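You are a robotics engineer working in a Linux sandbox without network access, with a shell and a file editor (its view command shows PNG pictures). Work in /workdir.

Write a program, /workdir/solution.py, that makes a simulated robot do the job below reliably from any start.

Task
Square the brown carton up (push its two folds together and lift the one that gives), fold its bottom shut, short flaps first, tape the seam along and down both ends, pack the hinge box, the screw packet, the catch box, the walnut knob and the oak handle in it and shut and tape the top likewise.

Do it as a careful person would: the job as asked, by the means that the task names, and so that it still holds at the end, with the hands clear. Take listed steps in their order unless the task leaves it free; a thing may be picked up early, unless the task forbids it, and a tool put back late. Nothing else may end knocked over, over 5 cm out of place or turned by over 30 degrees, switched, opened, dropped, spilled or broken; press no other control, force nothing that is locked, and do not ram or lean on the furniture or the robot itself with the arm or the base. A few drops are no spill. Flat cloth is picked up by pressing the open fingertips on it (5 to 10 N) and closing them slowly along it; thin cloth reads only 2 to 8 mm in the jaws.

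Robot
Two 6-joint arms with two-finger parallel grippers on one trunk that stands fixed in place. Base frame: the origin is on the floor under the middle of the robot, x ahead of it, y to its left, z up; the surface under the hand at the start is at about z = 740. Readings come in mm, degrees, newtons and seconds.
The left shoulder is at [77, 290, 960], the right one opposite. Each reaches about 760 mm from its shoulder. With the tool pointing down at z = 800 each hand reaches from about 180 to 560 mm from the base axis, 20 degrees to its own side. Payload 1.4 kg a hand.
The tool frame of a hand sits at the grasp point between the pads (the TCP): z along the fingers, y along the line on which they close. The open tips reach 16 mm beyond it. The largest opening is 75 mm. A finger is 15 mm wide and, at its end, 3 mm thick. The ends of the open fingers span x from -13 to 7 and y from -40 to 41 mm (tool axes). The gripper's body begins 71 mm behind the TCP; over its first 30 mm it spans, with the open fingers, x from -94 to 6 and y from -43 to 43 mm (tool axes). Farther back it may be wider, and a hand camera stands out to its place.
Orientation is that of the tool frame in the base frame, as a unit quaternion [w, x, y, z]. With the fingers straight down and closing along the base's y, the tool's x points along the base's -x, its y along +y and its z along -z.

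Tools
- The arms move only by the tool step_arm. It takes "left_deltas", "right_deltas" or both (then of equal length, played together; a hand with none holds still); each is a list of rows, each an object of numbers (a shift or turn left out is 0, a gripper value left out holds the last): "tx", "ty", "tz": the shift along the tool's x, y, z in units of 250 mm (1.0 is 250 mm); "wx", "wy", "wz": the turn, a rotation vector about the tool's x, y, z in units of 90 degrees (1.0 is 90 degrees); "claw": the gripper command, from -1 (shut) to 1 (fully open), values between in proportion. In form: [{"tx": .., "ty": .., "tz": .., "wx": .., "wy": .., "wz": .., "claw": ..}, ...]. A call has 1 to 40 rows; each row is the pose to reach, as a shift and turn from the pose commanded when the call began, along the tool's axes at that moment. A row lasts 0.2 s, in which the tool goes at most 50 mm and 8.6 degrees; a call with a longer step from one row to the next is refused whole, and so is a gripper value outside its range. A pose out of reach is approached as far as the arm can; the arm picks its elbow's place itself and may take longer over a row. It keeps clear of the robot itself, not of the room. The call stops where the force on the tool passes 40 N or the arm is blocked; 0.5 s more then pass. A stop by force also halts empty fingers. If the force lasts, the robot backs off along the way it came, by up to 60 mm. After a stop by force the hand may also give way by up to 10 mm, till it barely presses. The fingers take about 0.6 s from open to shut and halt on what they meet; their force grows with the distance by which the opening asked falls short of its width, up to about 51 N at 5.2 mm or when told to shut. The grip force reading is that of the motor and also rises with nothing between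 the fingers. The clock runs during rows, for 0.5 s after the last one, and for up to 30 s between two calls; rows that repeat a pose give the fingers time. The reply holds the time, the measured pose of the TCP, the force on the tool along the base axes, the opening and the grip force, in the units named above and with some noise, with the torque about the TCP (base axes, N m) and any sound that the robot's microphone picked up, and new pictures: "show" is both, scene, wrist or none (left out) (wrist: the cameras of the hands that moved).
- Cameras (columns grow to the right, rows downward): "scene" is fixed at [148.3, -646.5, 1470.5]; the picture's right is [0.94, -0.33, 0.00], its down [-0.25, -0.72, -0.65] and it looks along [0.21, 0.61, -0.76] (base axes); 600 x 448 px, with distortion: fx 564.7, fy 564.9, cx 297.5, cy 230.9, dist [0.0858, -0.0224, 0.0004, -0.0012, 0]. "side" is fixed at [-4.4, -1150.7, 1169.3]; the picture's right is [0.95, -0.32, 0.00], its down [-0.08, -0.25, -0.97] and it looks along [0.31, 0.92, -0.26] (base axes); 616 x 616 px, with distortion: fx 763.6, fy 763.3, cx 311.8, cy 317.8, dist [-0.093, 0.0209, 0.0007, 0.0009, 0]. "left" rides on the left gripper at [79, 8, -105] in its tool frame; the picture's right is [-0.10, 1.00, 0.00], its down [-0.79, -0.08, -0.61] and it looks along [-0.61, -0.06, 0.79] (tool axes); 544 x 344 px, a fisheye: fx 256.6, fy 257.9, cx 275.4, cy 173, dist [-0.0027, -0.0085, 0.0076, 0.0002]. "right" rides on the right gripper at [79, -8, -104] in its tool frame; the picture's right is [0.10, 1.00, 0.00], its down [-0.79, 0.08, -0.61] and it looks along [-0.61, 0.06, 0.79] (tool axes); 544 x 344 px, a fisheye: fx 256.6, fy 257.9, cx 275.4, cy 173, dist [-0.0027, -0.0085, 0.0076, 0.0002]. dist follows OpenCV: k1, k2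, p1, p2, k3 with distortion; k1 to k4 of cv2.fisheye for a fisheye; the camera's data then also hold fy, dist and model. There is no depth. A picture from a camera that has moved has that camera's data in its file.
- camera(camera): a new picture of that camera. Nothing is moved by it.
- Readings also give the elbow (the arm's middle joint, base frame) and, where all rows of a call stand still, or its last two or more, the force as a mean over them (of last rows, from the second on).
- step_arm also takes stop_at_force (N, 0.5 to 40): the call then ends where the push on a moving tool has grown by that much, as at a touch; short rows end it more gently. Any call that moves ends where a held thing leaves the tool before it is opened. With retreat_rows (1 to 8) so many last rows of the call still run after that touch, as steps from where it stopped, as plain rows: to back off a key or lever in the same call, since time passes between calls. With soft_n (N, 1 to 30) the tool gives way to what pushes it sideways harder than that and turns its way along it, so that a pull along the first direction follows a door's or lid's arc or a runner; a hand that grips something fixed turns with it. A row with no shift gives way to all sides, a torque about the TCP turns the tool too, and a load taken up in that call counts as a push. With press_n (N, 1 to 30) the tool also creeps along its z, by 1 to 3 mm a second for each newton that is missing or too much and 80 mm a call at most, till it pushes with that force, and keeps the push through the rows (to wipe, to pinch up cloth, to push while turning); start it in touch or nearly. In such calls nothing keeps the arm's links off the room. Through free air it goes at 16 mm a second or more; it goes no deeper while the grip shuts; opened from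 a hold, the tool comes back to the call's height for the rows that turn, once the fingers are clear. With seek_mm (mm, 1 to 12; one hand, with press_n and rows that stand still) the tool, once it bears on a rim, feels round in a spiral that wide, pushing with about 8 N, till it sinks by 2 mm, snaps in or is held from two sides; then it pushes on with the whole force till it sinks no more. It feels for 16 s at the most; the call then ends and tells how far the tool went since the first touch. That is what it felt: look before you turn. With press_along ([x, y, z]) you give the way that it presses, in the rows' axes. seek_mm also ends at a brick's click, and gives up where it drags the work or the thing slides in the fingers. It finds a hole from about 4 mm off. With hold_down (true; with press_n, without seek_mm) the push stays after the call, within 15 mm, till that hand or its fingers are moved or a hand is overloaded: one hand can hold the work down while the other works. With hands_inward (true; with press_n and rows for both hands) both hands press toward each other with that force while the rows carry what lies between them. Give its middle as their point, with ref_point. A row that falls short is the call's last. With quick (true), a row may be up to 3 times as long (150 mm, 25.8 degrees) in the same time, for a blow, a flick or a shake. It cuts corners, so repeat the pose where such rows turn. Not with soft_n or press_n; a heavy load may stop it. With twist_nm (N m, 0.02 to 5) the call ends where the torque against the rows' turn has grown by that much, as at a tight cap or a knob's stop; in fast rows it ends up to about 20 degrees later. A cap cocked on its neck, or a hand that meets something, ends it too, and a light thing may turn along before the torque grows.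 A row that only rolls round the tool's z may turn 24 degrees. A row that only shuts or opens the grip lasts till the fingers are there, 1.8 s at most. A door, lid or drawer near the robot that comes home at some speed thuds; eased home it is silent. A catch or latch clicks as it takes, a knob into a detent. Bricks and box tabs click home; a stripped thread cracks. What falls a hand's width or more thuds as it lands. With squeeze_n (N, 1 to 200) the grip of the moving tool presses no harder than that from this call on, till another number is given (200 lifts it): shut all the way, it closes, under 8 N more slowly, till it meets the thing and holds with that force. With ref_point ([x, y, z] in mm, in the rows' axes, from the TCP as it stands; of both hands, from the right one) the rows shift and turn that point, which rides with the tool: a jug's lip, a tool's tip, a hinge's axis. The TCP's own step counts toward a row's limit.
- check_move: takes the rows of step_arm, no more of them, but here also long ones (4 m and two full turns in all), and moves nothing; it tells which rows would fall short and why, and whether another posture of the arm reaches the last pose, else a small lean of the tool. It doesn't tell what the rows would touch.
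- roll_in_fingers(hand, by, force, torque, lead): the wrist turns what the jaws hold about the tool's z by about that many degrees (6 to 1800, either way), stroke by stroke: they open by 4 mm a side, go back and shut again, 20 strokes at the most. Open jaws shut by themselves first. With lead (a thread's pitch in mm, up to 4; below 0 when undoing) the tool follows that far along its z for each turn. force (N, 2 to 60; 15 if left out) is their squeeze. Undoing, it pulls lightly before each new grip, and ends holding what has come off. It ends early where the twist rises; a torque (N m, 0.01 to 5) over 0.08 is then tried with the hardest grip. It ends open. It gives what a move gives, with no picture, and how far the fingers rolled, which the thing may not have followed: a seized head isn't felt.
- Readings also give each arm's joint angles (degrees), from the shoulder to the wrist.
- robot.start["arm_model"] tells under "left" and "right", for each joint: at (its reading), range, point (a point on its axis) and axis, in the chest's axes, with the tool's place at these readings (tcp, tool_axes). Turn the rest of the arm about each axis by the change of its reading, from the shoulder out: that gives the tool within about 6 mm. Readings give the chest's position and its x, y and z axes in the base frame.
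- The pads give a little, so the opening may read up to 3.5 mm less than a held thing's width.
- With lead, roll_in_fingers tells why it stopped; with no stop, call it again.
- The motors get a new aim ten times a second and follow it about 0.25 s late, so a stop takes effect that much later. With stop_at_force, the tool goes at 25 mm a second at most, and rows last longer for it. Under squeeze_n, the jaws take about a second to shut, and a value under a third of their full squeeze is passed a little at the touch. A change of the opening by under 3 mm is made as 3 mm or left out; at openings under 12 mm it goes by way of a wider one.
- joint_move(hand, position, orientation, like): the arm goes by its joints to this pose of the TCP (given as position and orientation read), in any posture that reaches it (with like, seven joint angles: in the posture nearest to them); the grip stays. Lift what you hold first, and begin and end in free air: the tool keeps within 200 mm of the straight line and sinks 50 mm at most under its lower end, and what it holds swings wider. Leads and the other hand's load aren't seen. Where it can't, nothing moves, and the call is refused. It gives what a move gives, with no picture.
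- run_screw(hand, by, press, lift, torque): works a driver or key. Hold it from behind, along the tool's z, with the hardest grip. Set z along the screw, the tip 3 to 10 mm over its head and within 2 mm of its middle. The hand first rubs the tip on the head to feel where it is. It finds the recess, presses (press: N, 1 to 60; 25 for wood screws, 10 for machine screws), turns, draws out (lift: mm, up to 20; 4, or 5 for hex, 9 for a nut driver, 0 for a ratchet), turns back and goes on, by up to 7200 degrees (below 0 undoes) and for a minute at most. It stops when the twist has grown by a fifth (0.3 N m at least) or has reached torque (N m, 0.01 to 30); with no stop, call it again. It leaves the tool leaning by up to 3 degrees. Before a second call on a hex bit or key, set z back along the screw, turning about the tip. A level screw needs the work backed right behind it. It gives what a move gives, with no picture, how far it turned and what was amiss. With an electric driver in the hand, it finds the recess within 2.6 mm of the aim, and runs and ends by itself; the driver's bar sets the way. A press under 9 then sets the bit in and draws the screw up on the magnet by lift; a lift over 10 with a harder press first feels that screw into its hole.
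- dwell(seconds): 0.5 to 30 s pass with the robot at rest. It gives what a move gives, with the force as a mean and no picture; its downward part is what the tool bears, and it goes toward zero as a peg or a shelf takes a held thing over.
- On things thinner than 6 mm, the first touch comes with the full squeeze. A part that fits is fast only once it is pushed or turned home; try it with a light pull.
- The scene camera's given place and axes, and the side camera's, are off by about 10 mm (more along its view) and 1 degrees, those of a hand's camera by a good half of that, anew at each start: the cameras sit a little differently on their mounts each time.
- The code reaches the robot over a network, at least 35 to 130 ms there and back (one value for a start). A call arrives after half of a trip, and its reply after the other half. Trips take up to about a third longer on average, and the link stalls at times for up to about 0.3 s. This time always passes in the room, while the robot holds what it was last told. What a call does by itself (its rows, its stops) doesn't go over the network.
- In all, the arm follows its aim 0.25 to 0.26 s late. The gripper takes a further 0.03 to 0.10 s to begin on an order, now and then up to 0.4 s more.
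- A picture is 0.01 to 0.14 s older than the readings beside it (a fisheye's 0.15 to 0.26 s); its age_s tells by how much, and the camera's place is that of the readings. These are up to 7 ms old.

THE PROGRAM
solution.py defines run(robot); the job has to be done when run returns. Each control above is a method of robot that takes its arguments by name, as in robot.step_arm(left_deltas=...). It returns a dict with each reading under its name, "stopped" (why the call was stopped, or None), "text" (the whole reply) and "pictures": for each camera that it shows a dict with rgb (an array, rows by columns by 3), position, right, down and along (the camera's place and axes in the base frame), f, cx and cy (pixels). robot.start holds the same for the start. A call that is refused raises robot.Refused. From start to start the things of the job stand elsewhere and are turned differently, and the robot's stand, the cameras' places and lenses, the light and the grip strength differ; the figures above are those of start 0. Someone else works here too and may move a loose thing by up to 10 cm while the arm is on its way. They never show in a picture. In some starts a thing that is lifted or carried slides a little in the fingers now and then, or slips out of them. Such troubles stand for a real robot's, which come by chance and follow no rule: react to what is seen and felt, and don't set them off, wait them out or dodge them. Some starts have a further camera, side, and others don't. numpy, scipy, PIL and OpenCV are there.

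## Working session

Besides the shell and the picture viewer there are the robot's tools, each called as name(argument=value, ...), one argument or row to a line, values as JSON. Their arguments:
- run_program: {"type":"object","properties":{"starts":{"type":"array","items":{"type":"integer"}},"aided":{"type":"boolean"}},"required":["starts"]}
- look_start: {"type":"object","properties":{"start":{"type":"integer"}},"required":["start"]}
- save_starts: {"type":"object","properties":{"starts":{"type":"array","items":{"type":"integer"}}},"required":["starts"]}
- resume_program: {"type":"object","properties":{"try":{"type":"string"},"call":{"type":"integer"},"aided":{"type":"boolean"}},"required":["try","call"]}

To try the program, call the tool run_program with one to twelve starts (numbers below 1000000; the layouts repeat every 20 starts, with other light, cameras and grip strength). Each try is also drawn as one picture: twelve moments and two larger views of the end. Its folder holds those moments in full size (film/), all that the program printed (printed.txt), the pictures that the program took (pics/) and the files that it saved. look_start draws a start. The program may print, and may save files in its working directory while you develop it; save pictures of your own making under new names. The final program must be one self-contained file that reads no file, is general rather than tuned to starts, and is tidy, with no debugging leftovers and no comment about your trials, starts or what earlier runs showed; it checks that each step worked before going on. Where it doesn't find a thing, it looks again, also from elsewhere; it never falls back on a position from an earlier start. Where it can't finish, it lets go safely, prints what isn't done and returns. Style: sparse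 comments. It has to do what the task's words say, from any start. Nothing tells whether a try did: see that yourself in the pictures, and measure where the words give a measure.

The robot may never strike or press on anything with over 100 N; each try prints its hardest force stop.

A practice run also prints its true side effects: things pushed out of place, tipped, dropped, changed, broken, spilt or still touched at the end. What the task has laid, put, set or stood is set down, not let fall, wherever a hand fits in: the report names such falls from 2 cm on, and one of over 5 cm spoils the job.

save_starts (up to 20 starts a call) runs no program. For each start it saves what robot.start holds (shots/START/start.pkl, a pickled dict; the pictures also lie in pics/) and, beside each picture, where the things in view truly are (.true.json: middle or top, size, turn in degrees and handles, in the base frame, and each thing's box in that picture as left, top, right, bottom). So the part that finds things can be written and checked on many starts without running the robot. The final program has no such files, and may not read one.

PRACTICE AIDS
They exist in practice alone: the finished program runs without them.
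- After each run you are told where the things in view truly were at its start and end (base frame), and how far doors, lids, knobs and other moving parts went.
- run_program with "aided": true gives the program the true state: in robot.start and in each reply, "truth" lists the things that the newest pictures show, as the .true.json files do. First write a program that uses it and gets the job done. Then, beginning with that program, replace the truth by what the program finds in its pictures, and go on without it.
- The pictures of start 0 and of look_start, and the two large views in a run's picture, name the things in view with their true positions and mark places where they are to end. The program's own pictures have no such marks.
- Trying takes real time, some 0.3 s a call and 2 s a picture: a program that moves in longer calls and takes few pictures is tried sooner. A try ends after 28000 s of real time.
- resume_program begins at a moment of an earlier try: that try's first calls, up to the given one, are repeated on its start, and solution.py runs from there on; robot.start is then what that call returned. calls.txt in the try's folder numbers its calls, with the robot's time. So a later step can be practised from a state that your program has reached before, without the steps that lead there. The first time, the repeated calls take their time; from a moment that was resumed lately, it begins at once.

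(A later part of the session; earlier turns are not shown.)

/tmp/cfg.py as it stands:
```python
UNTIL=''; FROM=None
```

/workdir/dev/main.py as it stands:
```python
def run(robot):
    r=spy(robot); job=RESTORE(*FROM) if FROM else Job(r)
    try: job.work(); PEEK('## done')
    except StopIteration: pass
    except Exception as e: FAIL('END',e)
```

run_program(
  starts=[57,58,45,53,54,40,48,49],
  aided=true,
)

```text
start 57: the program ran to its end; ended at 966 s after 465 calls; force stops 0; side effects: none; picture: runs/079_start57/film.png
truly, at the start (base frame, mm): brown carton middle [422.0, -147.0, 742.0], turned -100.0 degrees; hinge box middle [694.0, 85.0, 761.0], turned -89.0 degrees; brown carton inside top [380.0, -140.0, 808.0], turned -100.0 degrees; screw packet middle [601.0, 69.0, 763.0], turned -78.0 degrees; catch box middle [591.0, 172.0, 759.0], turned -85.0 degrees; walnut knob middle [683.0, 195.0, 765.0], turned -173.0 degrees; oak handle middle [625.0, 274.0, 760.0], turned -167.0 degrees; brown carton left bottom flap middle [350.0, -104.0, 748.0], turned to 0.0 degrees (shut 90.0, open 0.0); brown carton front bottom flap middle [341.0, -133.0, 742.0], turned to 0.0 degrees (shut 90.0, open 0.0); brown carton left wall middle [427.0, -118.0, 748.0], turned to 2.0 degrees (shut 90.0, open 0.0); brown carton back bottom flap middle [319.0, -261.0, 750.0], turned to 0.0 degrees (shut 90.0, open 0.0); brown carton back wall middle [399.0, -275.0, 750.0], turned to 178.0 degrees (shut 90.0, open 0.0); brown carton right bottom flap middle [317.0, -291.0, 744.0], turned to -0.0 degrees (shut 90.0, open 0.0); brown carton left top flap middle [503.0, -131.0, 748.0], turned to 0.0 degrees (shut 90.0, open 0.0); brown carton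 front top flap middle [502.0, -161.0, 742.0], turned to 0.0 degrees (shut 90.0, open 0.0); brown carton right wall middle [394.0, -305.0, 744.0], turned to 2.0 degrees (shut 90.0, open 0.0)
truly, at the end (base frame, mm): brown carton middle [337.0, -187.0, 854.0], turned -49.0 degrees; hinge box middle [694.0, 85.0, 761.0], turned -89.0 degrees; brown carton inside top [388.0, -143.0, 896.0], turned -49.0 degrees; screw packet middle [601.0, 69.0, 763.0], turned -78.0 degrees; catch box middle [591.0, 172.0, 759.0], turned -85.0 degrees; walnut knob middle [683.0, 195.0, 765.0], turned -173.0 degrees; oak handle middle [625.0, 274.0, 760.0], turned -167.0 degrees; brown carton front bottom flap middle [357.0, -169.0, 922.0], turned to 53.2 degrees (shut 90.0, open 0.0); brown carton back bottom flap middle [422.0, -122.0, 922.0], turned to 53.3 degrees (shut 90.0, open 0.0); brown carton left bottom flap middle [347.0, -98.0, 893.0], turned to 99.5 degrees (shut 90.0, open 0.0); brown carton right bottom flap middle [433.0, -193.0, 892.0], turned to 101.0 degrees (shut 90.0, open 0.0); brown carton left wall middle [326.0, -72.0, 854.0], turned to 87.0 degrees (shut 90.0, open 0.0); brown carton back wall middle [442.0, -104.0, 854.0], turned to 93.0 degrees (shut 90.0, open 0.0); brown carton right wall middle [453.0, -219.0, 854.0], turned to 87.0 degrees (shut 90.0, open 0.0); brown carton front top flap middle [337.0, -187.0, 773.0], turned to 0.5 degrees (shut 90.0, open 0.0); brown carton left top flap middle [327.0, -73.0, 777.0], turned to 1.2 degrees (shut 90.0, open 0.0)
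truly, parts that move: brown carton left bottom flap turns from 90 (shut) to 0 (open) degrees: 0 at the start, 0 to 165.5 on the way, 99.5 at the end; brown carton front bottom flap turns from 90 (shut) to 0 (open) degrees: 0 at the start, -1.5 to 90.7 on the way, 53.2 at the end; brown carton left wall turns from 90 (shut) to 0 (open) degrees: 2 at the start, 2 to 135 on the way, 87 at the end; brown carton back bottom flap turns from 90 (shut) to 0 (open) degrees: 0 at the start, -21.2 to 90.7 on the way, 53.3 at the end; brown carton back wall turns from 90 (shut) to 0 (open) degrees: 178 at the start, 45 to 178 on the way, 93 at the end; brown carton right bottom flap turns from 90 (shut) to 0 (open) degrees: -0 at the start, -0 to 168.2 on the way, 101 at the end; brown carton left top flap turns from 90 (shut) to 0 (open) degrees: 0 at the start, 0 to 2.4 on the way, 1.2 at the end; brown carton front top flap turns from 90 (shut) to 0 (open) degrees: 0 at the start, -0.3 to 0.7 on the way, 0.5 at the end
FAILED 177 tape the bottom what the right hand held slipped out
FAILED 201 find the carton again the tape gun was not found
FAILED 231 find the carton again the tape gun was not found
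FAILED 263 turn the tape gun the tape gun was not found
FAILED 292 tape the bottom the tape gun was not found
FAILED 324 tape the bottom the tape gun was not found
FAILED 356 tape the bottom the tape gun was not found
FAILED 388 tape the bottom the tape gun was not found
FAILED 420 tape the bottom the tape gun was not found
FAILED 452 tape the bottom the tape gun was not found
FAILED 464 END could not tape the bottom

start 58: the program ran to its end; ended at 1134 s after 534 calls; force stops 0; side effects: none; picture: runs/079_start58/film.png
truly, at the start (base frame, mm): brown carton middle [474.0, -147.0, 742.0], turned -87.0 degrees; hinge box middle [442.0, 192.0, 761.0], turned 162.0 degrees; brown carton inside top [432.0, -149.0, 808.0], turned -87.0 degrees; screw packet middle [457.0, 285.0, 763.0], turned 173.0 degrees; catch box middle [558.0, 261.0, 759.0], turned 166.0 degrees; walnut knob middle [549.0, 167.0, 765.0], turned 78.0 degrees; oak handle middle [643.0, 196.0, 760.0], turned 84.0 degrees; brown carton left bottom flap middle [395.0, -121.0, 748.0], turned to 0.0 degrees (shut 90.0, open 0.0); brown carton front bottom flap middle [392.0, -151.0, 742.0], turned to 0.0 degrees (shut 90.0, open 0.0); brown carton back bottom flap middle [399.0, -281.0, 750.0], turned to 0.0 degrees (shut 90.0, open 0.0); brown carton left wall middle [472.0, -117.0, 748.0], turned to 2.0 degrees (shut 90.0, open 0.0); brown carton right bottom flap middle [404.0, -311.0, 744.0], turned to -0.0 degrees (shut 90.0, open 0.0); brown carton back wall middle [480.0, -277.0, 750.0], turned to 178.0 degrees (shut 90.0, open 0.0); fittings board middle [540.0, 218.0, 744.0], turned 78.0 degrees; brown carton right wall middle [482.0, -307.0, 744.0], turned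 to 2.0 degrees (shut 90.0, open 0.0); brown carton left top flap middle [549.0, -113.0, 748.0], turned to 0.0 degrees (shut 90.0, open 0.0)
truly, at the end (base frame, mm): brown carton middle [435.0, -1.0, 790.0], turned -46.0 degrees; brown carton inside top [387.0, -47.0, 748.0], turned -46.0 degrees; screw packet middle [383.0, -79.0, 761.0], turned -136.0 degrees; catch box middle [339.0, -22.0, 758.0], turned -136.0 degrees; walnut knob middle [413.0, -42.0, 761.0], turned 142.0 degrees; oak handle middle [373.0, -37.0, 755.0], turned -133.0 degrees; brown carton left top flap middle [346.0, -3.0, 831.0], turned to 95.2 degrees (shut 90.0, open 0.0); brown carton left wall middle [322.0, 20.0, 790.0], turned to 87.0 degrees (shut 90.0, open 0.0); brown carton front top flap middle [411.0, -24.0, 838.0], turned to 90.5 degrees (shut 90.0, open 0.0); fittings board middle [540.0, 218.0, 744.0], turned 78.0 degrees; brown carton left bottom flap middle [346.0, -3.0, 746.0], turned to 89.8 degrees (shut 90.0, open 0.0); brown carton back top flap middle [367.0, -75.0, 838.0], turned to 90.4 degrees (shut 90.0, open 0.0); brown carton front bottom flap middle [411.0, -24.0, 742.0], turned to 90.2 degrees (shut 90.0, open 0.0); brown carton back wall middle [343.0, -98.0, 790.0], turned to 93.0 degrees (shut 90.0, open 0.0); brown carton right top flap middle [432.0, -97.0, 833.0], turned to 92.6 degrees (shut 90.0, open 0.0); blue tape gun middle [511.0, -520.0, 769.0], turned 1.0 degrees
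truly, parts that move: brown carton left bottom flap turns from 90 (shut) to 0 (open) degrees: 0 at the start, 0 to 166.5 on the way, 89.8 at the end; brown carton front bottom flap turns from 90 (shut) to 0 (open) degrees: 0 at the start, -1.5 to 90.7 on the way, 90.2 at the end; brown carton back bottom flap turns from 90 (shut) to 0 (open) degrees: 0 at the start, -15.2 to 90.7 on the way, 90.2 at the end; brown carton left wall turns from 90 (shut) to 0 (open) degrees: 2 at the start, 2 to 135 on the way, 87 at the end; brown carton right bottom flap turns from 90 (shut) to 0 (open) degrees: -0 at the start, -0 to 167.3 on the way, 89.8 at the end; brown carton back wall turns from 90 (shut) to 0 (open) degrees: 178 at the start, 45 to 178 on the way, 93 at the end; brown carton right wall turns from 90 (shut) to 0 (open) degrees: 2 at the start, 2 to 135 on the way, 87 at the end; brown carton left top flap turns from 90 (shut) to 0 (open) degrees: 0 at the start, 0 to 158.5 on the way, 95.2 at the end
FAILED 71 square the carton a pose is out of the left arm's reach
FAILED 101 square the carton a pose is out of the left arm's reach

start 45: the program ran to its end; ended at 1184 s after 509 calls; force stops 0; side effects: none; picture: runs/079_start45/film.png
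truly, at the start (base frame, mm): brown carton middle [418.0, -114.0, 742.0], turned -79.0 degrees; hinge box middle [352.0, 194.0, 761.0], turned -130.0 degrees; brown carton inside top [377.0, -123.0, 808.0], turned -79.0 degrees; screw packet middle [272.0, 243.0, 763.0], turned -119.0 degrees; catch box middle [332.0, 327.0, 759.0], turned -126.0 degrees; walnut knob middle [416.0, 284.0, 765.0], turned 146.0 degrees; oak handle middle [425.0, 381.0, 760.0], turned 152.0 degrees; brown carton left bottom flap middle [336.0, -100.0, 748.0], turned to 0.0 degrees (shut 90.0, open 0.0); brown carton front bottom flap middle [339.0, -130.0, 742.0], turned to 0.0 degrees (shut 90.0, open 0.0); brown carton left wall middle [412.0, -85.0, 748.0], turned to 2.0 degrees (shut 90.0, open 0.0); brown carton back bottom flap middle [364.0, -258.0, 750.0], turned to 0.0 degrees (shut 90.0, open 0.0); brown carton left top flap middle [488.0, -69.0, 748.0], turned to 0.0 degrees (shut 90.0, open 0.0); fittings board middle [365.0, 295.0, 744.0], turned 146.0 degrees; brown carton front top flap middle [498.0, -98.0, 742.0], turned to 0.0 degrees (shut 90.0, open 0.0); brown carton back wall middle [444.0, -242.0, 750.0], turned to 178.0 degrees (shut 90.0, open 0.0); brown carton right bottom flap middle [374.0, -287.0, 744.0], turned to -0.0 degrees (shut 90.0, open 0.0)
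truly, at the end (base frame, mm): brown carton middle [474.0, -60.0, 790.0], turned -45.0 degrees; hinge box middle [464.0, -164.0, 760.0], turned -135.0 degrees; brown carton inside top [427.0, -108.0, 748.0], turned -45.0 degrees; screw packet middle [421.0, -139.0, 761.0], turned -135.0 degrees; catch box middle [377.0, -80.0, 758.0], turned -136.0 degrees; walnut knob middle [455.0, -103.0, 762.0], turned -164.0 degrees; oak handle middle [410.0, -100.0, 758.0], turned -135.0 degrees; fittings board middle [365.0, 295.0, 744.0], turned 146.0 degrees; brown carton left wall middle [360.0, -41.0, 790.0], turned to 88.2 degrees (shut 90.0, open 0.0); brown carton left top flap middle [384.0, -64.0, 831.0], turned to 94.7 degrees (shut 90.0, open 0.0); brown carton front top flap middle [451.0, -84.0, 838.0], turned to 90.6 degrees (shut 90.0, open 0.0); brown carton left bottom flap middle [384.0, -64.0, 746.0], turned to 89.8 degrees (shut 90.0, open 0.0); brown carton back top flap middle [406.0, -134.0, 838.0], turned to 90.4 degrees (shut 90.0, open 0.0); blue tape gun middle [524.0, -454.0, 769.0], turned 7.0 degrees
truly, parts that move: brown carton left bottom flap turns from 90 (shut) to 0 (open) degrees: 0 at the start, 0 to 165.9 on the way, 89.8 at the end; brown carton front bottom flap turns from 90 (shut) to 0 (open) degrees: 0 at the start, -1.5 to 90.9 on the way, 90.2 at the end; brown carton left wall turns from 90 (shut) to 0 (open) degrees: 2 at the start, 2 to 135 on the way, 88.2 at the end; brown carton back bottom flap turns from 90 (shut) to 0 (open) degrees: 0 at the start, -11.3 to 90.9 on the way, 90.2 at the end; brown carton left top flap turns from 90 (shut) to 0 (open) degrees: 0 at the start, -3.7 to 156.4 on the way, 94.7 at the end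; brown carton front top flap turns from 90 (shut) to 0 (open) degrees: 0 at the start, -11 to 90.6 on the way, 90.6 at the end; brown carton back wall turns from 90 (shut) to 0 (open) degrees: 178 at the start, 45 to 178 on the way, 91.8 at the end; brown carton right bottom flap turns from 90 (shut) to 0 (open) degrees: -0 at the start, -0 to 167.2 on the way, 89.8 at the end
FAILED 283 pack the screw packet the screw packet is not between the fingers
FAILED 332 pack the catch box what the left hand held slipped out

start 53: the program ran to its end; ended at 1211 s after 565 calls; force stops 0; side effects: none; picture: runs/079_start53/film.png
truly, at the start (base frame, mm): hinge box middle [659.0, 245.0, 761.0], turned 10.0 degrees; brown carton inside top [436.0, -192.0, 808.0], turned -105.0 degrees; screw packet middle [689.0, 156.0, 763.0], turned 21.0 degrees; catch box middle [590.0, 130.0, 759.0], turned 14.0 degrees; walnut knob middle [553.0, 217.0, 765.0], turned -74.0 degrees; oak handle middle [484.0, 148.0, 760.0], turned -68.0 degrees; brown carton left bottom flap middle [410.0, -154.0, 748.0], turned to 0.0 degrees (shut 90.0, open 0.0); brown carton front bottom flap middle [398.0, -182.0, 742.0], turned to 0.0 degrees (shut 90.0, open 0.0); brown carton back bottom flap middle [365.0, -307.0, 750.0], turned to 0.0 degrees (shut 90.0, open 0.0); brown carton right bottom flap middle [361.0, -338.0, 744.0], turned to -0.0 degrees (shut 90.0, open 0.0); brown carton left wall middle [485.0, -174.0, 748.0], turned to 2.0 degrees (shut 90.0, open 0.0); brown carton back wall middle [443.0, -329.0, 750.0], turned to 178.0 degrees (shut 90.0, open 0.0); brown carton right wall middle [435.0, -358.0, 744.0], turned to 2.0 degrees (shut 90.0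, open 0.0); brown carton left top flap middle [560.0, -194.0, 748.0], turned to 0.0 degrees (shut 90.0, open 0.0); brown carton front top flap middle [556.0, -224.0, 742.0], turned to 0.0 degrees (shut 90.0, open 0.0); brown carton back top flap middle [522.0, -350.0, 750.0], turned to 0.0 degrees (shut 90.0, open 0.0)
truly, at the end (base frame, mm): brown carton middle [435.0, -44.0, 790.0], turned -50.0 degrees; hinge box middle [419.0, -146.0, 760.0], turned 37.0 degrees; brown carton inside top [384.0, -87.0, 748.0], turned -50.0 degrees; screw packet middle [378.0, -110.0, 760.0], turned 32.0 degrees; catch box middle [336.0, -59.0, 758.0], turned 40.0 degrees; walnut knob middle [407.0, -54.0, 761.0], turned -38.0 degrees; oak handle middle [370.0, -71.0, 776.0], turned 41.0 degrees; brown carton left wall middle [323.0, -15.0, 790.0], turned to 87.0 degrees (shut 90.0, open 0.0); brown carton left top flap middle [346.0, -40.0, 831.0], turned to 95.9 degrees (shut 90.0, open 0.0); brown carton front top flap middle [409.0, -65.0, 838.0], turned to 90.6 degrees (shut 90.0, open 0.0); brown carton left bottom flap middle [346.0, -40.0, 746.0], turned to 89.8 degrees (shut 90.0, open 0.0); fittings board middle [585.0, 176.0, 744.0], turned -74.0 degrees; brown carton back top flap middle [362.0, -114.0, 838.0], turned to 90.4 degrees (shut 90.0, open 0.0); brown carton front bottom flap middle [409.0, -65.0, 742.0], turned to 90.2 degrees (shut 90.0, open 0.0); brown carton back wall middle [337.0, -135.0, 790.0], turned to 93.0 degrees (shut 90.0, open 0.0)
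truly, parts that move: brown carton left bottom flap turns from 90 (shut) to 0 (open) degrees: 0 at the start, 0 to 166.6 on the way, 89.8 at the end; brown carton front bottom flap turns from 90 (shut) to 0 (open) degrees: 0 at the start, -1.5 to 90.7 on the way, 90.2 at the end; brown carton back bottom flap turns from 90 (shut) to 0 (open) degrees: 0 at the start, -21 to 90.7 on the way, 90.2 at the end; brown carton right bottom flap turns from 90 (shut) to 0 (open) degrees: -0 at the start, -0 to 169.4 on the way, 89.8 at the end; brown carton left wall turns from 90 (shut) to 0 (open) degrees: 2 at the start, 2 to 135 on the way, 87 at the end; brown carton back wall turns from 90 (shut) to 0 (open) degrees: 178 at the start, 45 to 178 on the way, 93 at the end; brown carton right wall turns from 90 (shut) to 0 (open) degrees: 2 at the start, 2 to 135 on the way, 87 at the end; brown carton left top flap turns from 90 (shut) to 0 (open) degrees: 0 at the start, 0 to 159.4 on the way, 95.9 at the end
FAILED 70 square the carton a pose is out of the left arm's reach
FAILED 99 square the carton a pose is out of the left arm's reach
FAILED 429 pack the oak handle the oak handle is not between the fingers

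start 54: the program ran to its end; ended at 1014 s after 466 calls; force stops 0; side effects: none; picture: runs/079_start54/film.png
truly, at the start (base frame, mm): brown carton middle [410.0, -203.0, 742.0], turned -75.0 degrees; hinge box middle [518.0, 298.0, 761.0], turned 61.0 degrees; brown carton inside top [369.0, -214.0, 808.0], turned -75.0 degrees; screw packet middle [607.0, 266.0, 763.0], turned 72.0 degrees; catch box middle [564.0, 172.0, 759.0], turned 65.0 degrees; walnut knob middle [473.0, 198.0, 765.0], turned -23.0 degrees; oak handle middle [484.0, 101.0, 760.0], turned -17.0 degrees; brown carton left bottom flap middle [327.0, -195.0, 748.0], turned to 0.0 degrees (shut 90.0, open 0.0); brown carton front bottom flap middle [332.0, -225.0, 742.0], turned to 0.0 degrees (shut 90.0, open 0.0); brown carton left wall middle [402.0, -174.0, 748.0], turned to 2.0 degrees (shut 90.0, open 0.0); brown carton left top flap middle [477.0, -154.0, 748.0], turned to 0.0 degrees (shut 90.0, open 0.0); brown carton back bottom flap middle [366.0, -350.0, 750.0], turned to 0.0 degrees (shut 90.0, open 0.0); brown carton front top flap middle [489.0, -182.0, 742.0], turned to 0.0 degrees (shut 90.0, open 0.0); brown carton back wall middle [444.0, -329.0, 750.0], turned to 178.0 degrees (shut 90.0, open 0.0); brown carton right bottom flap middle [377.0, -378.0, 744.0], turned to -0.0 degrees (shut 90.0, open 0.0); brown carton right wall middle [452.0, -358.0, 744.0], turned to 2.0 degrees (shut 90.0, open 0.0)
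truly, at the end (base frame, mm): brown carton middle [428.0, -30.0, 790.0], turned -46.0 degrees; hinge box middle [414.0, -132.0, 760.0], turned 43.0 degrees; brown carton inside top [380.0, -76.0, 748.0], turned -46.0 degrees; screw packet middle [366.0, -107.0, 759.0], turned 48.0 degrees; catch box middle [327.0, -50.0, 758.0], turned 50.0 degrees; walnut knob middle [404.0, -78.0, 761.0], turned 34.0 degrees; oak handle middle [360.0, -68.0, 758.0], turned 42.0 degrees; blue tape gun middle [384.0, -511.0, 769.0], turned -2.0 degrees; brown carton left top flap middle [338.0, -31.0, 831.0], turned to 95.5 degrees (shut 90.0, open 0.0); brown carton left wall middle [314.0, -9.0, 790.0], turned to 87.9 degrees (shut 90.0, open 0.0); fittings board middle [525.0, 197.0, 744.0], turned -23.0 degrees; brown carton front top flap middle [404.0, -53.0, 838.0], turned to 90.5 degrees (shut 90.0, open 0.0); brown carton left bottom flap middle [338.0, -31.0, 746.0], turned to 89.8 degrees (shut 90.0, open 0.0); brown carton back top flap middle [359.0, -103.0, 838.0], turned to 90.5 degrees (shut 90.0, open 0.0); brown carton front bottom flap middle [404.0, -53.0, 742.0], turned to 90.2 degrees (shut 90.0, open 0.0); brown carton back wall middle [335.0, -126.0, 790.0], turned to 92.1 degrees (shut 90.0, open 0.0)
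truly, parts that move: brown carton left bottom flap turns from 90 (shut) to 0 (open) degrees: 0 at the start, 0 to 166.7 on the way, 89.8 at the end; brown carton front bottom flap turns from 90 (shut) to 0 (open) degrees: 0 at the start, 0 to 90.9 on the way, 90.2 at the end; brown carton left wall turns from 90 (shut) to 0 (open) degrees: 2 at the start, 2 to 135 on the way, 87.9 at the end; brown carton left top flap turns from 90 (shut) to 0 (open) degrees: 0 at the start, -1.6 to 158.8 on the way, 95.5 at the end; brown carton back bottom flap turns from 90 (shut) to 0 (open) degrees: 0 at the start, -25.2 to 90.7 on the way, 90.2 at the end; brown carton front top flap turns from 90 (shut) to 0 (open) degrees: 0 at the start, -11.1 to 90.6 on the way, 90.5 at the end; brown carton back wall turns from 90 (shut) to 0 (open) degrees: 178 at the start, 45 to 178 on the way, 92.1 at the end; brown carton right bottom flap turns from 90 (shut) to 0 (open) degrees: -0 at the start, -0 to 168.7 on the way, 89.8 at the end

start 40: the program ran to its end; ended at 1055 s after 471 calls; force stops 0; side effects: none; picture: runs/079_start40/film.png
truly, at the start (base frame, mm): brown carton middle [326.0, -127.0, 742.0], turned -79.0 degrees; hinge box middle [421.0, 144.0, 761.0], turned -81.0 degrees; brown carton inside top [284.0, -135.0, 808.0], turned -79.0 degrees; screw packet middle [331.0, 116.0, 763.0], turned -70.0 degrees; catch box middle [307.0, 216.0, 759.0], turned -77.0 degrees; walnut knob middle [395.0, 251.0, 765.0], turned -165.0 degrees; oak handle middle [327.0, 321.0, 760.0], turned -159.0 degrees; brown carton left wall middle [320.0, -97.0, 748.0], turned to 2.0 degrees (shut 90.0, open 0.0); brown carton left bottom flap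 middle [244.0, -112.0, 748.0], turned to 0.0 degrees (shut 90.0, open 0.0); brown carton front bottom flap middle [246.0, -142.0, 742.0], turned to 0.0 degrees (shut 90.0, open 0.0); brown carton left top flap middle [396.0, -83.0, 748.0], turned to 0.0 degrees (shut 90.0, open 0.0); brown carton front top flap middle [406.0, -112.0, 742.0], turned to 0.0 degrees (shut 90.0, open 0.0); brown carton back wall middle [349.0, -255.0, 750.0], turned to 178.0 degrees (shut 90.0, open 0.0); brown carton back bottom flap middle [269.0, -270.0, 750.0], turned to 0.0 degrees (shut 90.0, open 0.0); fittings board middle [354.0, 220.0, 744.0], turned -165.0 degrees; brown carton back top flap middle [429.0, -240.0, 750.0], turned to 0.0 degrees (shut 90.0, open 0.0)
truly, at the end (base frame, mm): brown carton middle [435.0, -77.0, 790.0], turned -45.0 degrees; hinge box middle [422.0, -179.0, 760.0], turned 43.0 degrees; brown carton inside top [388.0, -124.0, 748.0], turned -45.0 degrees; screw packet middle [372.0, -158.0, 759.0], turned 47.0 degrees; catch box middle [339.0, -99.0, 758.0], turned 45.0 degrees; walnut knob middle [412.0, -126.0, 761.0], turned -113.0 degrees; oak handle middle [366.0, -117.0, 758.0], turned -135.0 degrees; fittings board middle [354.0, 220.0, 744.0], turned -165.0 degrees; blue tape gun middle [336.0, -482.0, 769.0], turned -10.0 degrees; brown carton left wall middle [322.0, -58.0, 790.0], turned to 87.0 degrees (shut 90.0, open 0.0); brown carton left top flap middle [346.0, -80.0, 831.0], turned to 94.8 degrees (shut 90.0, open 0.0); brown carton front top flap middle [412.0, -100.0, 838.0], turned to 90.5 degrees (shut 90.0, open 0.0); brown carton back wall middle [345.0, -176.0, 790.0], turned to 93.0 degrees (shut 90.0, open 0.0); brown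 carton left bottom flap middle [346.0, -80.0, 746.0], turned to 89.8 degrees (shut 90.0, open 0.0); brown carton back top flap middle [368.0, -152.0, 838.0], turned to 90.4 degrees (shut 90.0, open 0.0); brown carton right top flap middle [434.0, -173.0, 833.0], turned to 91.6 degrees (shut 90.0, open 0.0)
truly, parts that move: brown carton left wall turns from 90 (shut) to 0 (open) degrees: 2 at the start, 2 to 135 on the way, 87 at the end; brown carton left bottom flap turns from 90 (shut) to 0 (open) degrees: 0 at the start, 0 to 165.2 on the way, 89.8 at the end; brown carton front bottom flap turns from 90 (shut) to 0 (open) degrees: 0 at the start, -1.5 to 90.7 on the way, 90.2 at the end; brown carton left top flap turns from 90 (shut) to 0 (open) degrees: 0 at the start, -4.2 to 157 on the way, 94.8 at the end; brown carton front top flap turns from 90 (shut) to 0 (open) degrees: 0 at the start, -12.9 to 90.5 on the way, 90.5 at the end; brown carton back wall turns from 90 (shut) to 0 (open) degrees: 178 at the start, 45 to 178 on the way, 93 at the end; brown carton back bottom flap turns from 90 (shut) to 0 (open) degrees: 0 at the start, -13.5 to 90.7 on the way, 90.2 at the end; brown carton back top flap turns from 90 (shut) to 0 (open) degrees: 0 at the start, -1.8 to 90.5 on the way, 90.4 at the end

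start 48: the program ran to its end; ended at 1041 s after 462 calls; force stops 0; side effects: none; picture: runs/079_start48/film.png
truly, at the start (base frame, mm): brown carton middle [465.0, -179.0, 742.0], turned -92.0 degrees; hinge box middle [516.0, 198.0, 761.0], turned 154.0 degrees; brown carton inside top [423.0, -178.0, 808.0], turned -92.0 degrees; screw packet middle [544.0, 288.0, 763.0], turned 165.0 degrees; catch box middle [639.0, 250.0, 759.0], turned 158.0 degrees; walnut knob middle [618.0, 158.0, 765.0], turned 70.0 degrees; oak handle middle [714.0, 173.0, 760.0], turned 76.0 degrees; brown carton left bottom flap middle [388.0, -146.0, 748.0], turned to 0.0 degrees (shut 90.0, open 0.0); brown carton front bottom flap middle [384.0, -176.0, 742.0], turned to 0.0 degrees (shut 90.0, open 0.0); brown carton left wall middle [466.0, -149.0, 748.0], turned to 2.0 degrees (shut 90.0, open 0.0); brown carton back bottom flap middle [380.0, -306.0, 750.0], turned to 0.0 degrees (shut 90.0, open 0.0); brown carton back wall middle [461.0, -309.0, 750.0], turned to 178.0 degrees (shut 90.0, open 0.0); brown carton right bottom flap middle [383.0, -336.0, 744.0], turned to -0.0 degrees (shut 90.0, open 0.0); brown carton left top flap middle [543.0, -151.0, 748.0], turned to 0.0 degrees (shut 90.0, open 0.0); brown carton right wall middle [460.0, -339.0, 744.0], turned to 2.0 degrees (shut 90.0, open 0.0); brown carton front top flap middle [546.0, -181.0, 742.0], turned to 0.0 degrees (shut 90.0, open 0.0)
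truly, at the end (base frame, mm): brown carton middle [474.0, -43.0, 790.0], turned -45.0 degrees; hinge box middle [467.0, -143.0, 760.0], turned -136.0 degrees; brown carton inside top [427.0, -90.0, 748.0], turned -45.0 degrees; screw packet middle [418.0, -119.0, 759.0], turned -133.0 degrees; catch box middle [377.0, -62.0, 758.0], turned -132.0 degrees; walnut knob middle [457.0, -84.0, 761.0], turned 131.0 degrees; oak handle middle [409.0, -80.0, 758.0], turned 46.0 degrees; brown carton left wall middle [360.0, -24.0, 790.0], turned to 87.2 degrees (shut 90.0, open 0.0); blue tape gun middle [444.0, -561.0, 769.0], turned 17.0 degrees; brown carton left top flap middle [385.0, -46.0, 831.0], turned to 95.2 degrees (shut 90.0, open 0.0); brown carton front top flap middle [451.0, -66.0, 838.0], turned to 90.6 degrees (shut 90.0, open 0.0); brown carton left bottom flap middle [385.0, -46.0, 746.0], turned to 89.8 degrees (shut 90.0, open 0.0); fittings board middle [616.0, 210.0, 744.0], turned 70.0 degrees; brown carton back top flap middle [407.0, -118.0, 838.0], turned to 90.4 degrees (shut 90.0, open 0.0); brown carton front bottom flap middle [451.0, -66.0, 742.0], turned to 90.2 degrees (shut 90.0, open 0.0)
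truly, parts that move: brown carton left bottom flap turns from 90 (shut) to 0 (open) degrees: 0 at the start, 0 to 166.3 on the way, 89.8 at the end; brown carton front bottom flap turns from 90 (shut) to 0 (open) degrees: 0 at the start, -0.2 to 90.7 on the way, 90.2 at the end; brown carton left wall turns from 90 (shut) to 0 (open) degrees: 2 at the start, 2 to 135 on the way, 87.2 at the end; brown carton back bottom flap turns from 90 (shut) to 0 (open) degrees: 0 at the start, -18.5 to 90.7 on the way, 90.2 at the end; brown carton back wall turns from 90 (shut) to 0 (open) degrees: 178 at the start, 45 to 178 on the way, 92.8 at the end; brown carton right bottom flap turns from 90 (shut) to 0 (open) degrees: -0 at the start, -0 to 167.2 on the way, 89.8 at the end; brown carton left top flap turns from 90 (shut) to 0 (open) degrees: 0 at the start, -3.9 to 158.6 on the way, 95.2 at the end; brown carton right wall turns from 90 (shut) to 0 (open) degrees: 2 at the start, 2 to 135 on the way, 87.2 at the end

start 49: the program ran to its end; ended at 1071 s after 482 calls; force stops 0; side effects: none; picture: runs/079_start49/film.png
truly, at the start (base frame, mm): brown carton middle [334.0, -55.0, 742.0], turned -65.0 degrees; hinge box middle [580.0, 366.0, 761.0], turned -11.0 degrees; brown carton inside top [296.0, -73.0, 808.0], turned -65.0 degrees; screw packet middle [576.0, 272.0, 763.0], turned 0.0 degrees; catch box middle [474.0, 283.0, 759.0], turned -7.0 degrees; walnut knob middle [470.0, 377.0, 765.0], turned -95.0 degrees; oak handle middle [381.0, 337.0, 760.0], turned -89.0 degrees; brown carton left bottom flap middle [251.0, -61.0, 748.0], turned to 0.0 degrees (shut 90.0, open 0.0); brown carton left wall middle [322.0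, -28.0, 748.0], turned to 2.0 degrees (shut 90.0, open 0.0); brown carton front bottom flap middle [261.0, -89.0, 742.0], turned to 0.0 degrees (shut 90.0, open 0.0); brown carton left top flap middle [392.0, 5.0, 748.0], turned to 0.0 degrees (shut 90.0, open 0.0); brown carton front top flap middle [408.0, -21.0, 742.0], turned to 0.0 degrees (shut 90.0, open 0.0); brown carton back bottom flap middle [316.0, -207.0, 750.0], turned to 0.0 degrees (shut 90.0, open 0.0); brown carton back wall middle [389.0, -173.0, 750.0], turned to 178.0 degrees (shut 90.0, open 0.0); brown carton right bottom flap middle [332.0, -233.0, 744.0], turned to -0.0 degrees (shut 90.0, open 0.0); brown carton right wall middle [402.0, -200.0, 744.0], turned to 2.0 degrees (shut 90.0, open 0.0)
truly, at the end (base frame, mm): brown carton middle [435.0, -12.0, 790.0], turned -44.0 degrees; hinge box middle [425.0, -113.0, 760.0], turned 46.0 degrees; brown carton inside top [389.0, -60.0, 748.0], turned -44.0 degrees; screw packet middle [379.0, -86.0, 761.0], turned 46.0 degrees; catch box middle [333.0, -30.0, 758.0], turned 46.0 degrees; walnut knob middle [415.0, -52.0, 761.0], turned -89.0 degrees; oak handle middle [367.0, -49.0, 758.0], turned -134.0 degrees; brown carton left top flap middle [340.0, -15.0, 831.0], turned to 94.6 degrees (shut 90.0, open 0.0); brown carton left wall middle [317.0, 9.0, 790.0], turned to 92.6 degrees (shut 90.0, open 0.0); fittings board middle [486.0, 328.0, 744.0], turned -95.0 degrees; brown carton front top flap middle [412.0, -36.0, 838.0], turned to 90.5 degrees (shut 90.0, open 0.0); brown carton left bottom flap middle [340.0, -15.0, 746.0], turned to 89.8 degrees (shut 90.0, open 0.0); brown carton back top flap middle [362.0, -80.0, 838.0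], turned to 90.5 degrees (shut 90.0, open 0.0); blue tape gun middle [444.0, -382.0, 769.0], turned 16.0 degrees; brown carton front bottom flap middle [412.0, -36.0, 742.0], turned to 90.2 degrees (shut 90.0, open 0.0); brown carton back wall middle [339.0, -104.0, 790.0], turned to 87.4 degrees (shut 90.0, open 0.0)
truly, parts that move: brown carton left bottom flap turns from 90 (shut) to 0 (open) degrees: 0 at the start, 0 to 166.5 on the way, 89.8 at the end; brown carton left wall turns from 90 (shut) to 0 (open) degrees: 2 at the start, 2 to 135 on the way, 92.6 at the end; brown carton front bottom flap turns from 90 (shut) to 0 (open) degrees: 0 at the start, -1.5 to 90.8 on the way, 90.2 at the end; brown carton left top flap turns from 90 (shut) to 0 (open) degrees: 0 at the start, 0 to 158.2 on the way, 94.6 at the end; brown carton front top flap turns from 90 (shut) to 0 (open) degrees: 0 at the start, -13.2 to 90.5 on the way, 90.5 at the end; brown carton back bottom flap turns from 90 (shut) to 0 (open) degrees: 0 at the start, -18.6 to 90.7 on the way, 90.2 at the end; brown carton back wall turns from 90 (shut) to 0 (open) degrees: 178 at the start, 45 to 178 on the way, 87.4 at the end; brown carton right bottom flap turns from 90 (shut) to 0 (open) degrees: -0 at the start, -0 to 166.8 on the way, 89.8 at the end
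```

```bash
cd /workdir && ls && wc -l src/*.py && ls runs | tail -12 && cat dev/mk.py dev/b.sh dev/l.sh
```

```text
__pycache__
dev
pics
runs
shots
solution.py
src
start0
v
   67 src/10_geometry.py
   83 src/20_arm.py
  187 src/30_view.py
  113 src/40_fit.py
  112 src/45_shapes.py
  274 src/50_rig.py
  339 src/60_survey.py
  120 src/70_moves.py
  680 src/80_job.py
 1975 total
075_start39
076_start25
077_start25
078_start15
079_start40
079_start45
079_start48
079_start49
079_start53
079_start54
079_start57
079_start58
import glob,sys,types
def source(): return ''.join(open(f).read() for f in sorted(glob.glob('/workdir/src/*.py')))
def module():
    open('/tmp/sol.py','w').write(source()); sys.path.insert(0,'/tmp'); import sol; return sol
if __name__=='__main__':
    s=source()
    for f in sys.argv[1:]: s+='\n\n'+open(f).read()
    open('/workdir/solution.py','w').write(s); print(len(s.split('\n')),'lines')
else: module()
#!/bin/bash
# b.sh [until] [run call]
cd /workdir
if [ -n "$2" ]; then echo "UNTIL='$1'; FROM=('$2','$3')" > /tmp/cfg.py; grep "^$3 ##" runs/$2/log.txt; else echo "UNTIL='$1'; FROM=None" > /tmp/cfg.py; fi
python3 dev/mk.py dev/spy.py /tmp/cfg.py dev/main.py && python3 -m py_compile solution.py
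#!/bin/bash
# l.sh run [from-label] [width]
sed -n "/${2:-.}/,\$p" /workdir/runs/$1/log.txt | sed -E 's/ +/ /g; s/\[ /[/g; s/ \]/]/g; s/([0-9])\. /\1 /g; s/([0-9])\.\]/\1]/g; s/[a-z]{2}-?[0-9]+\? //g; s/[bflr][bt]-?[0-2] //g; s/np.float64//g' | cut -c1-${3:-170}
```

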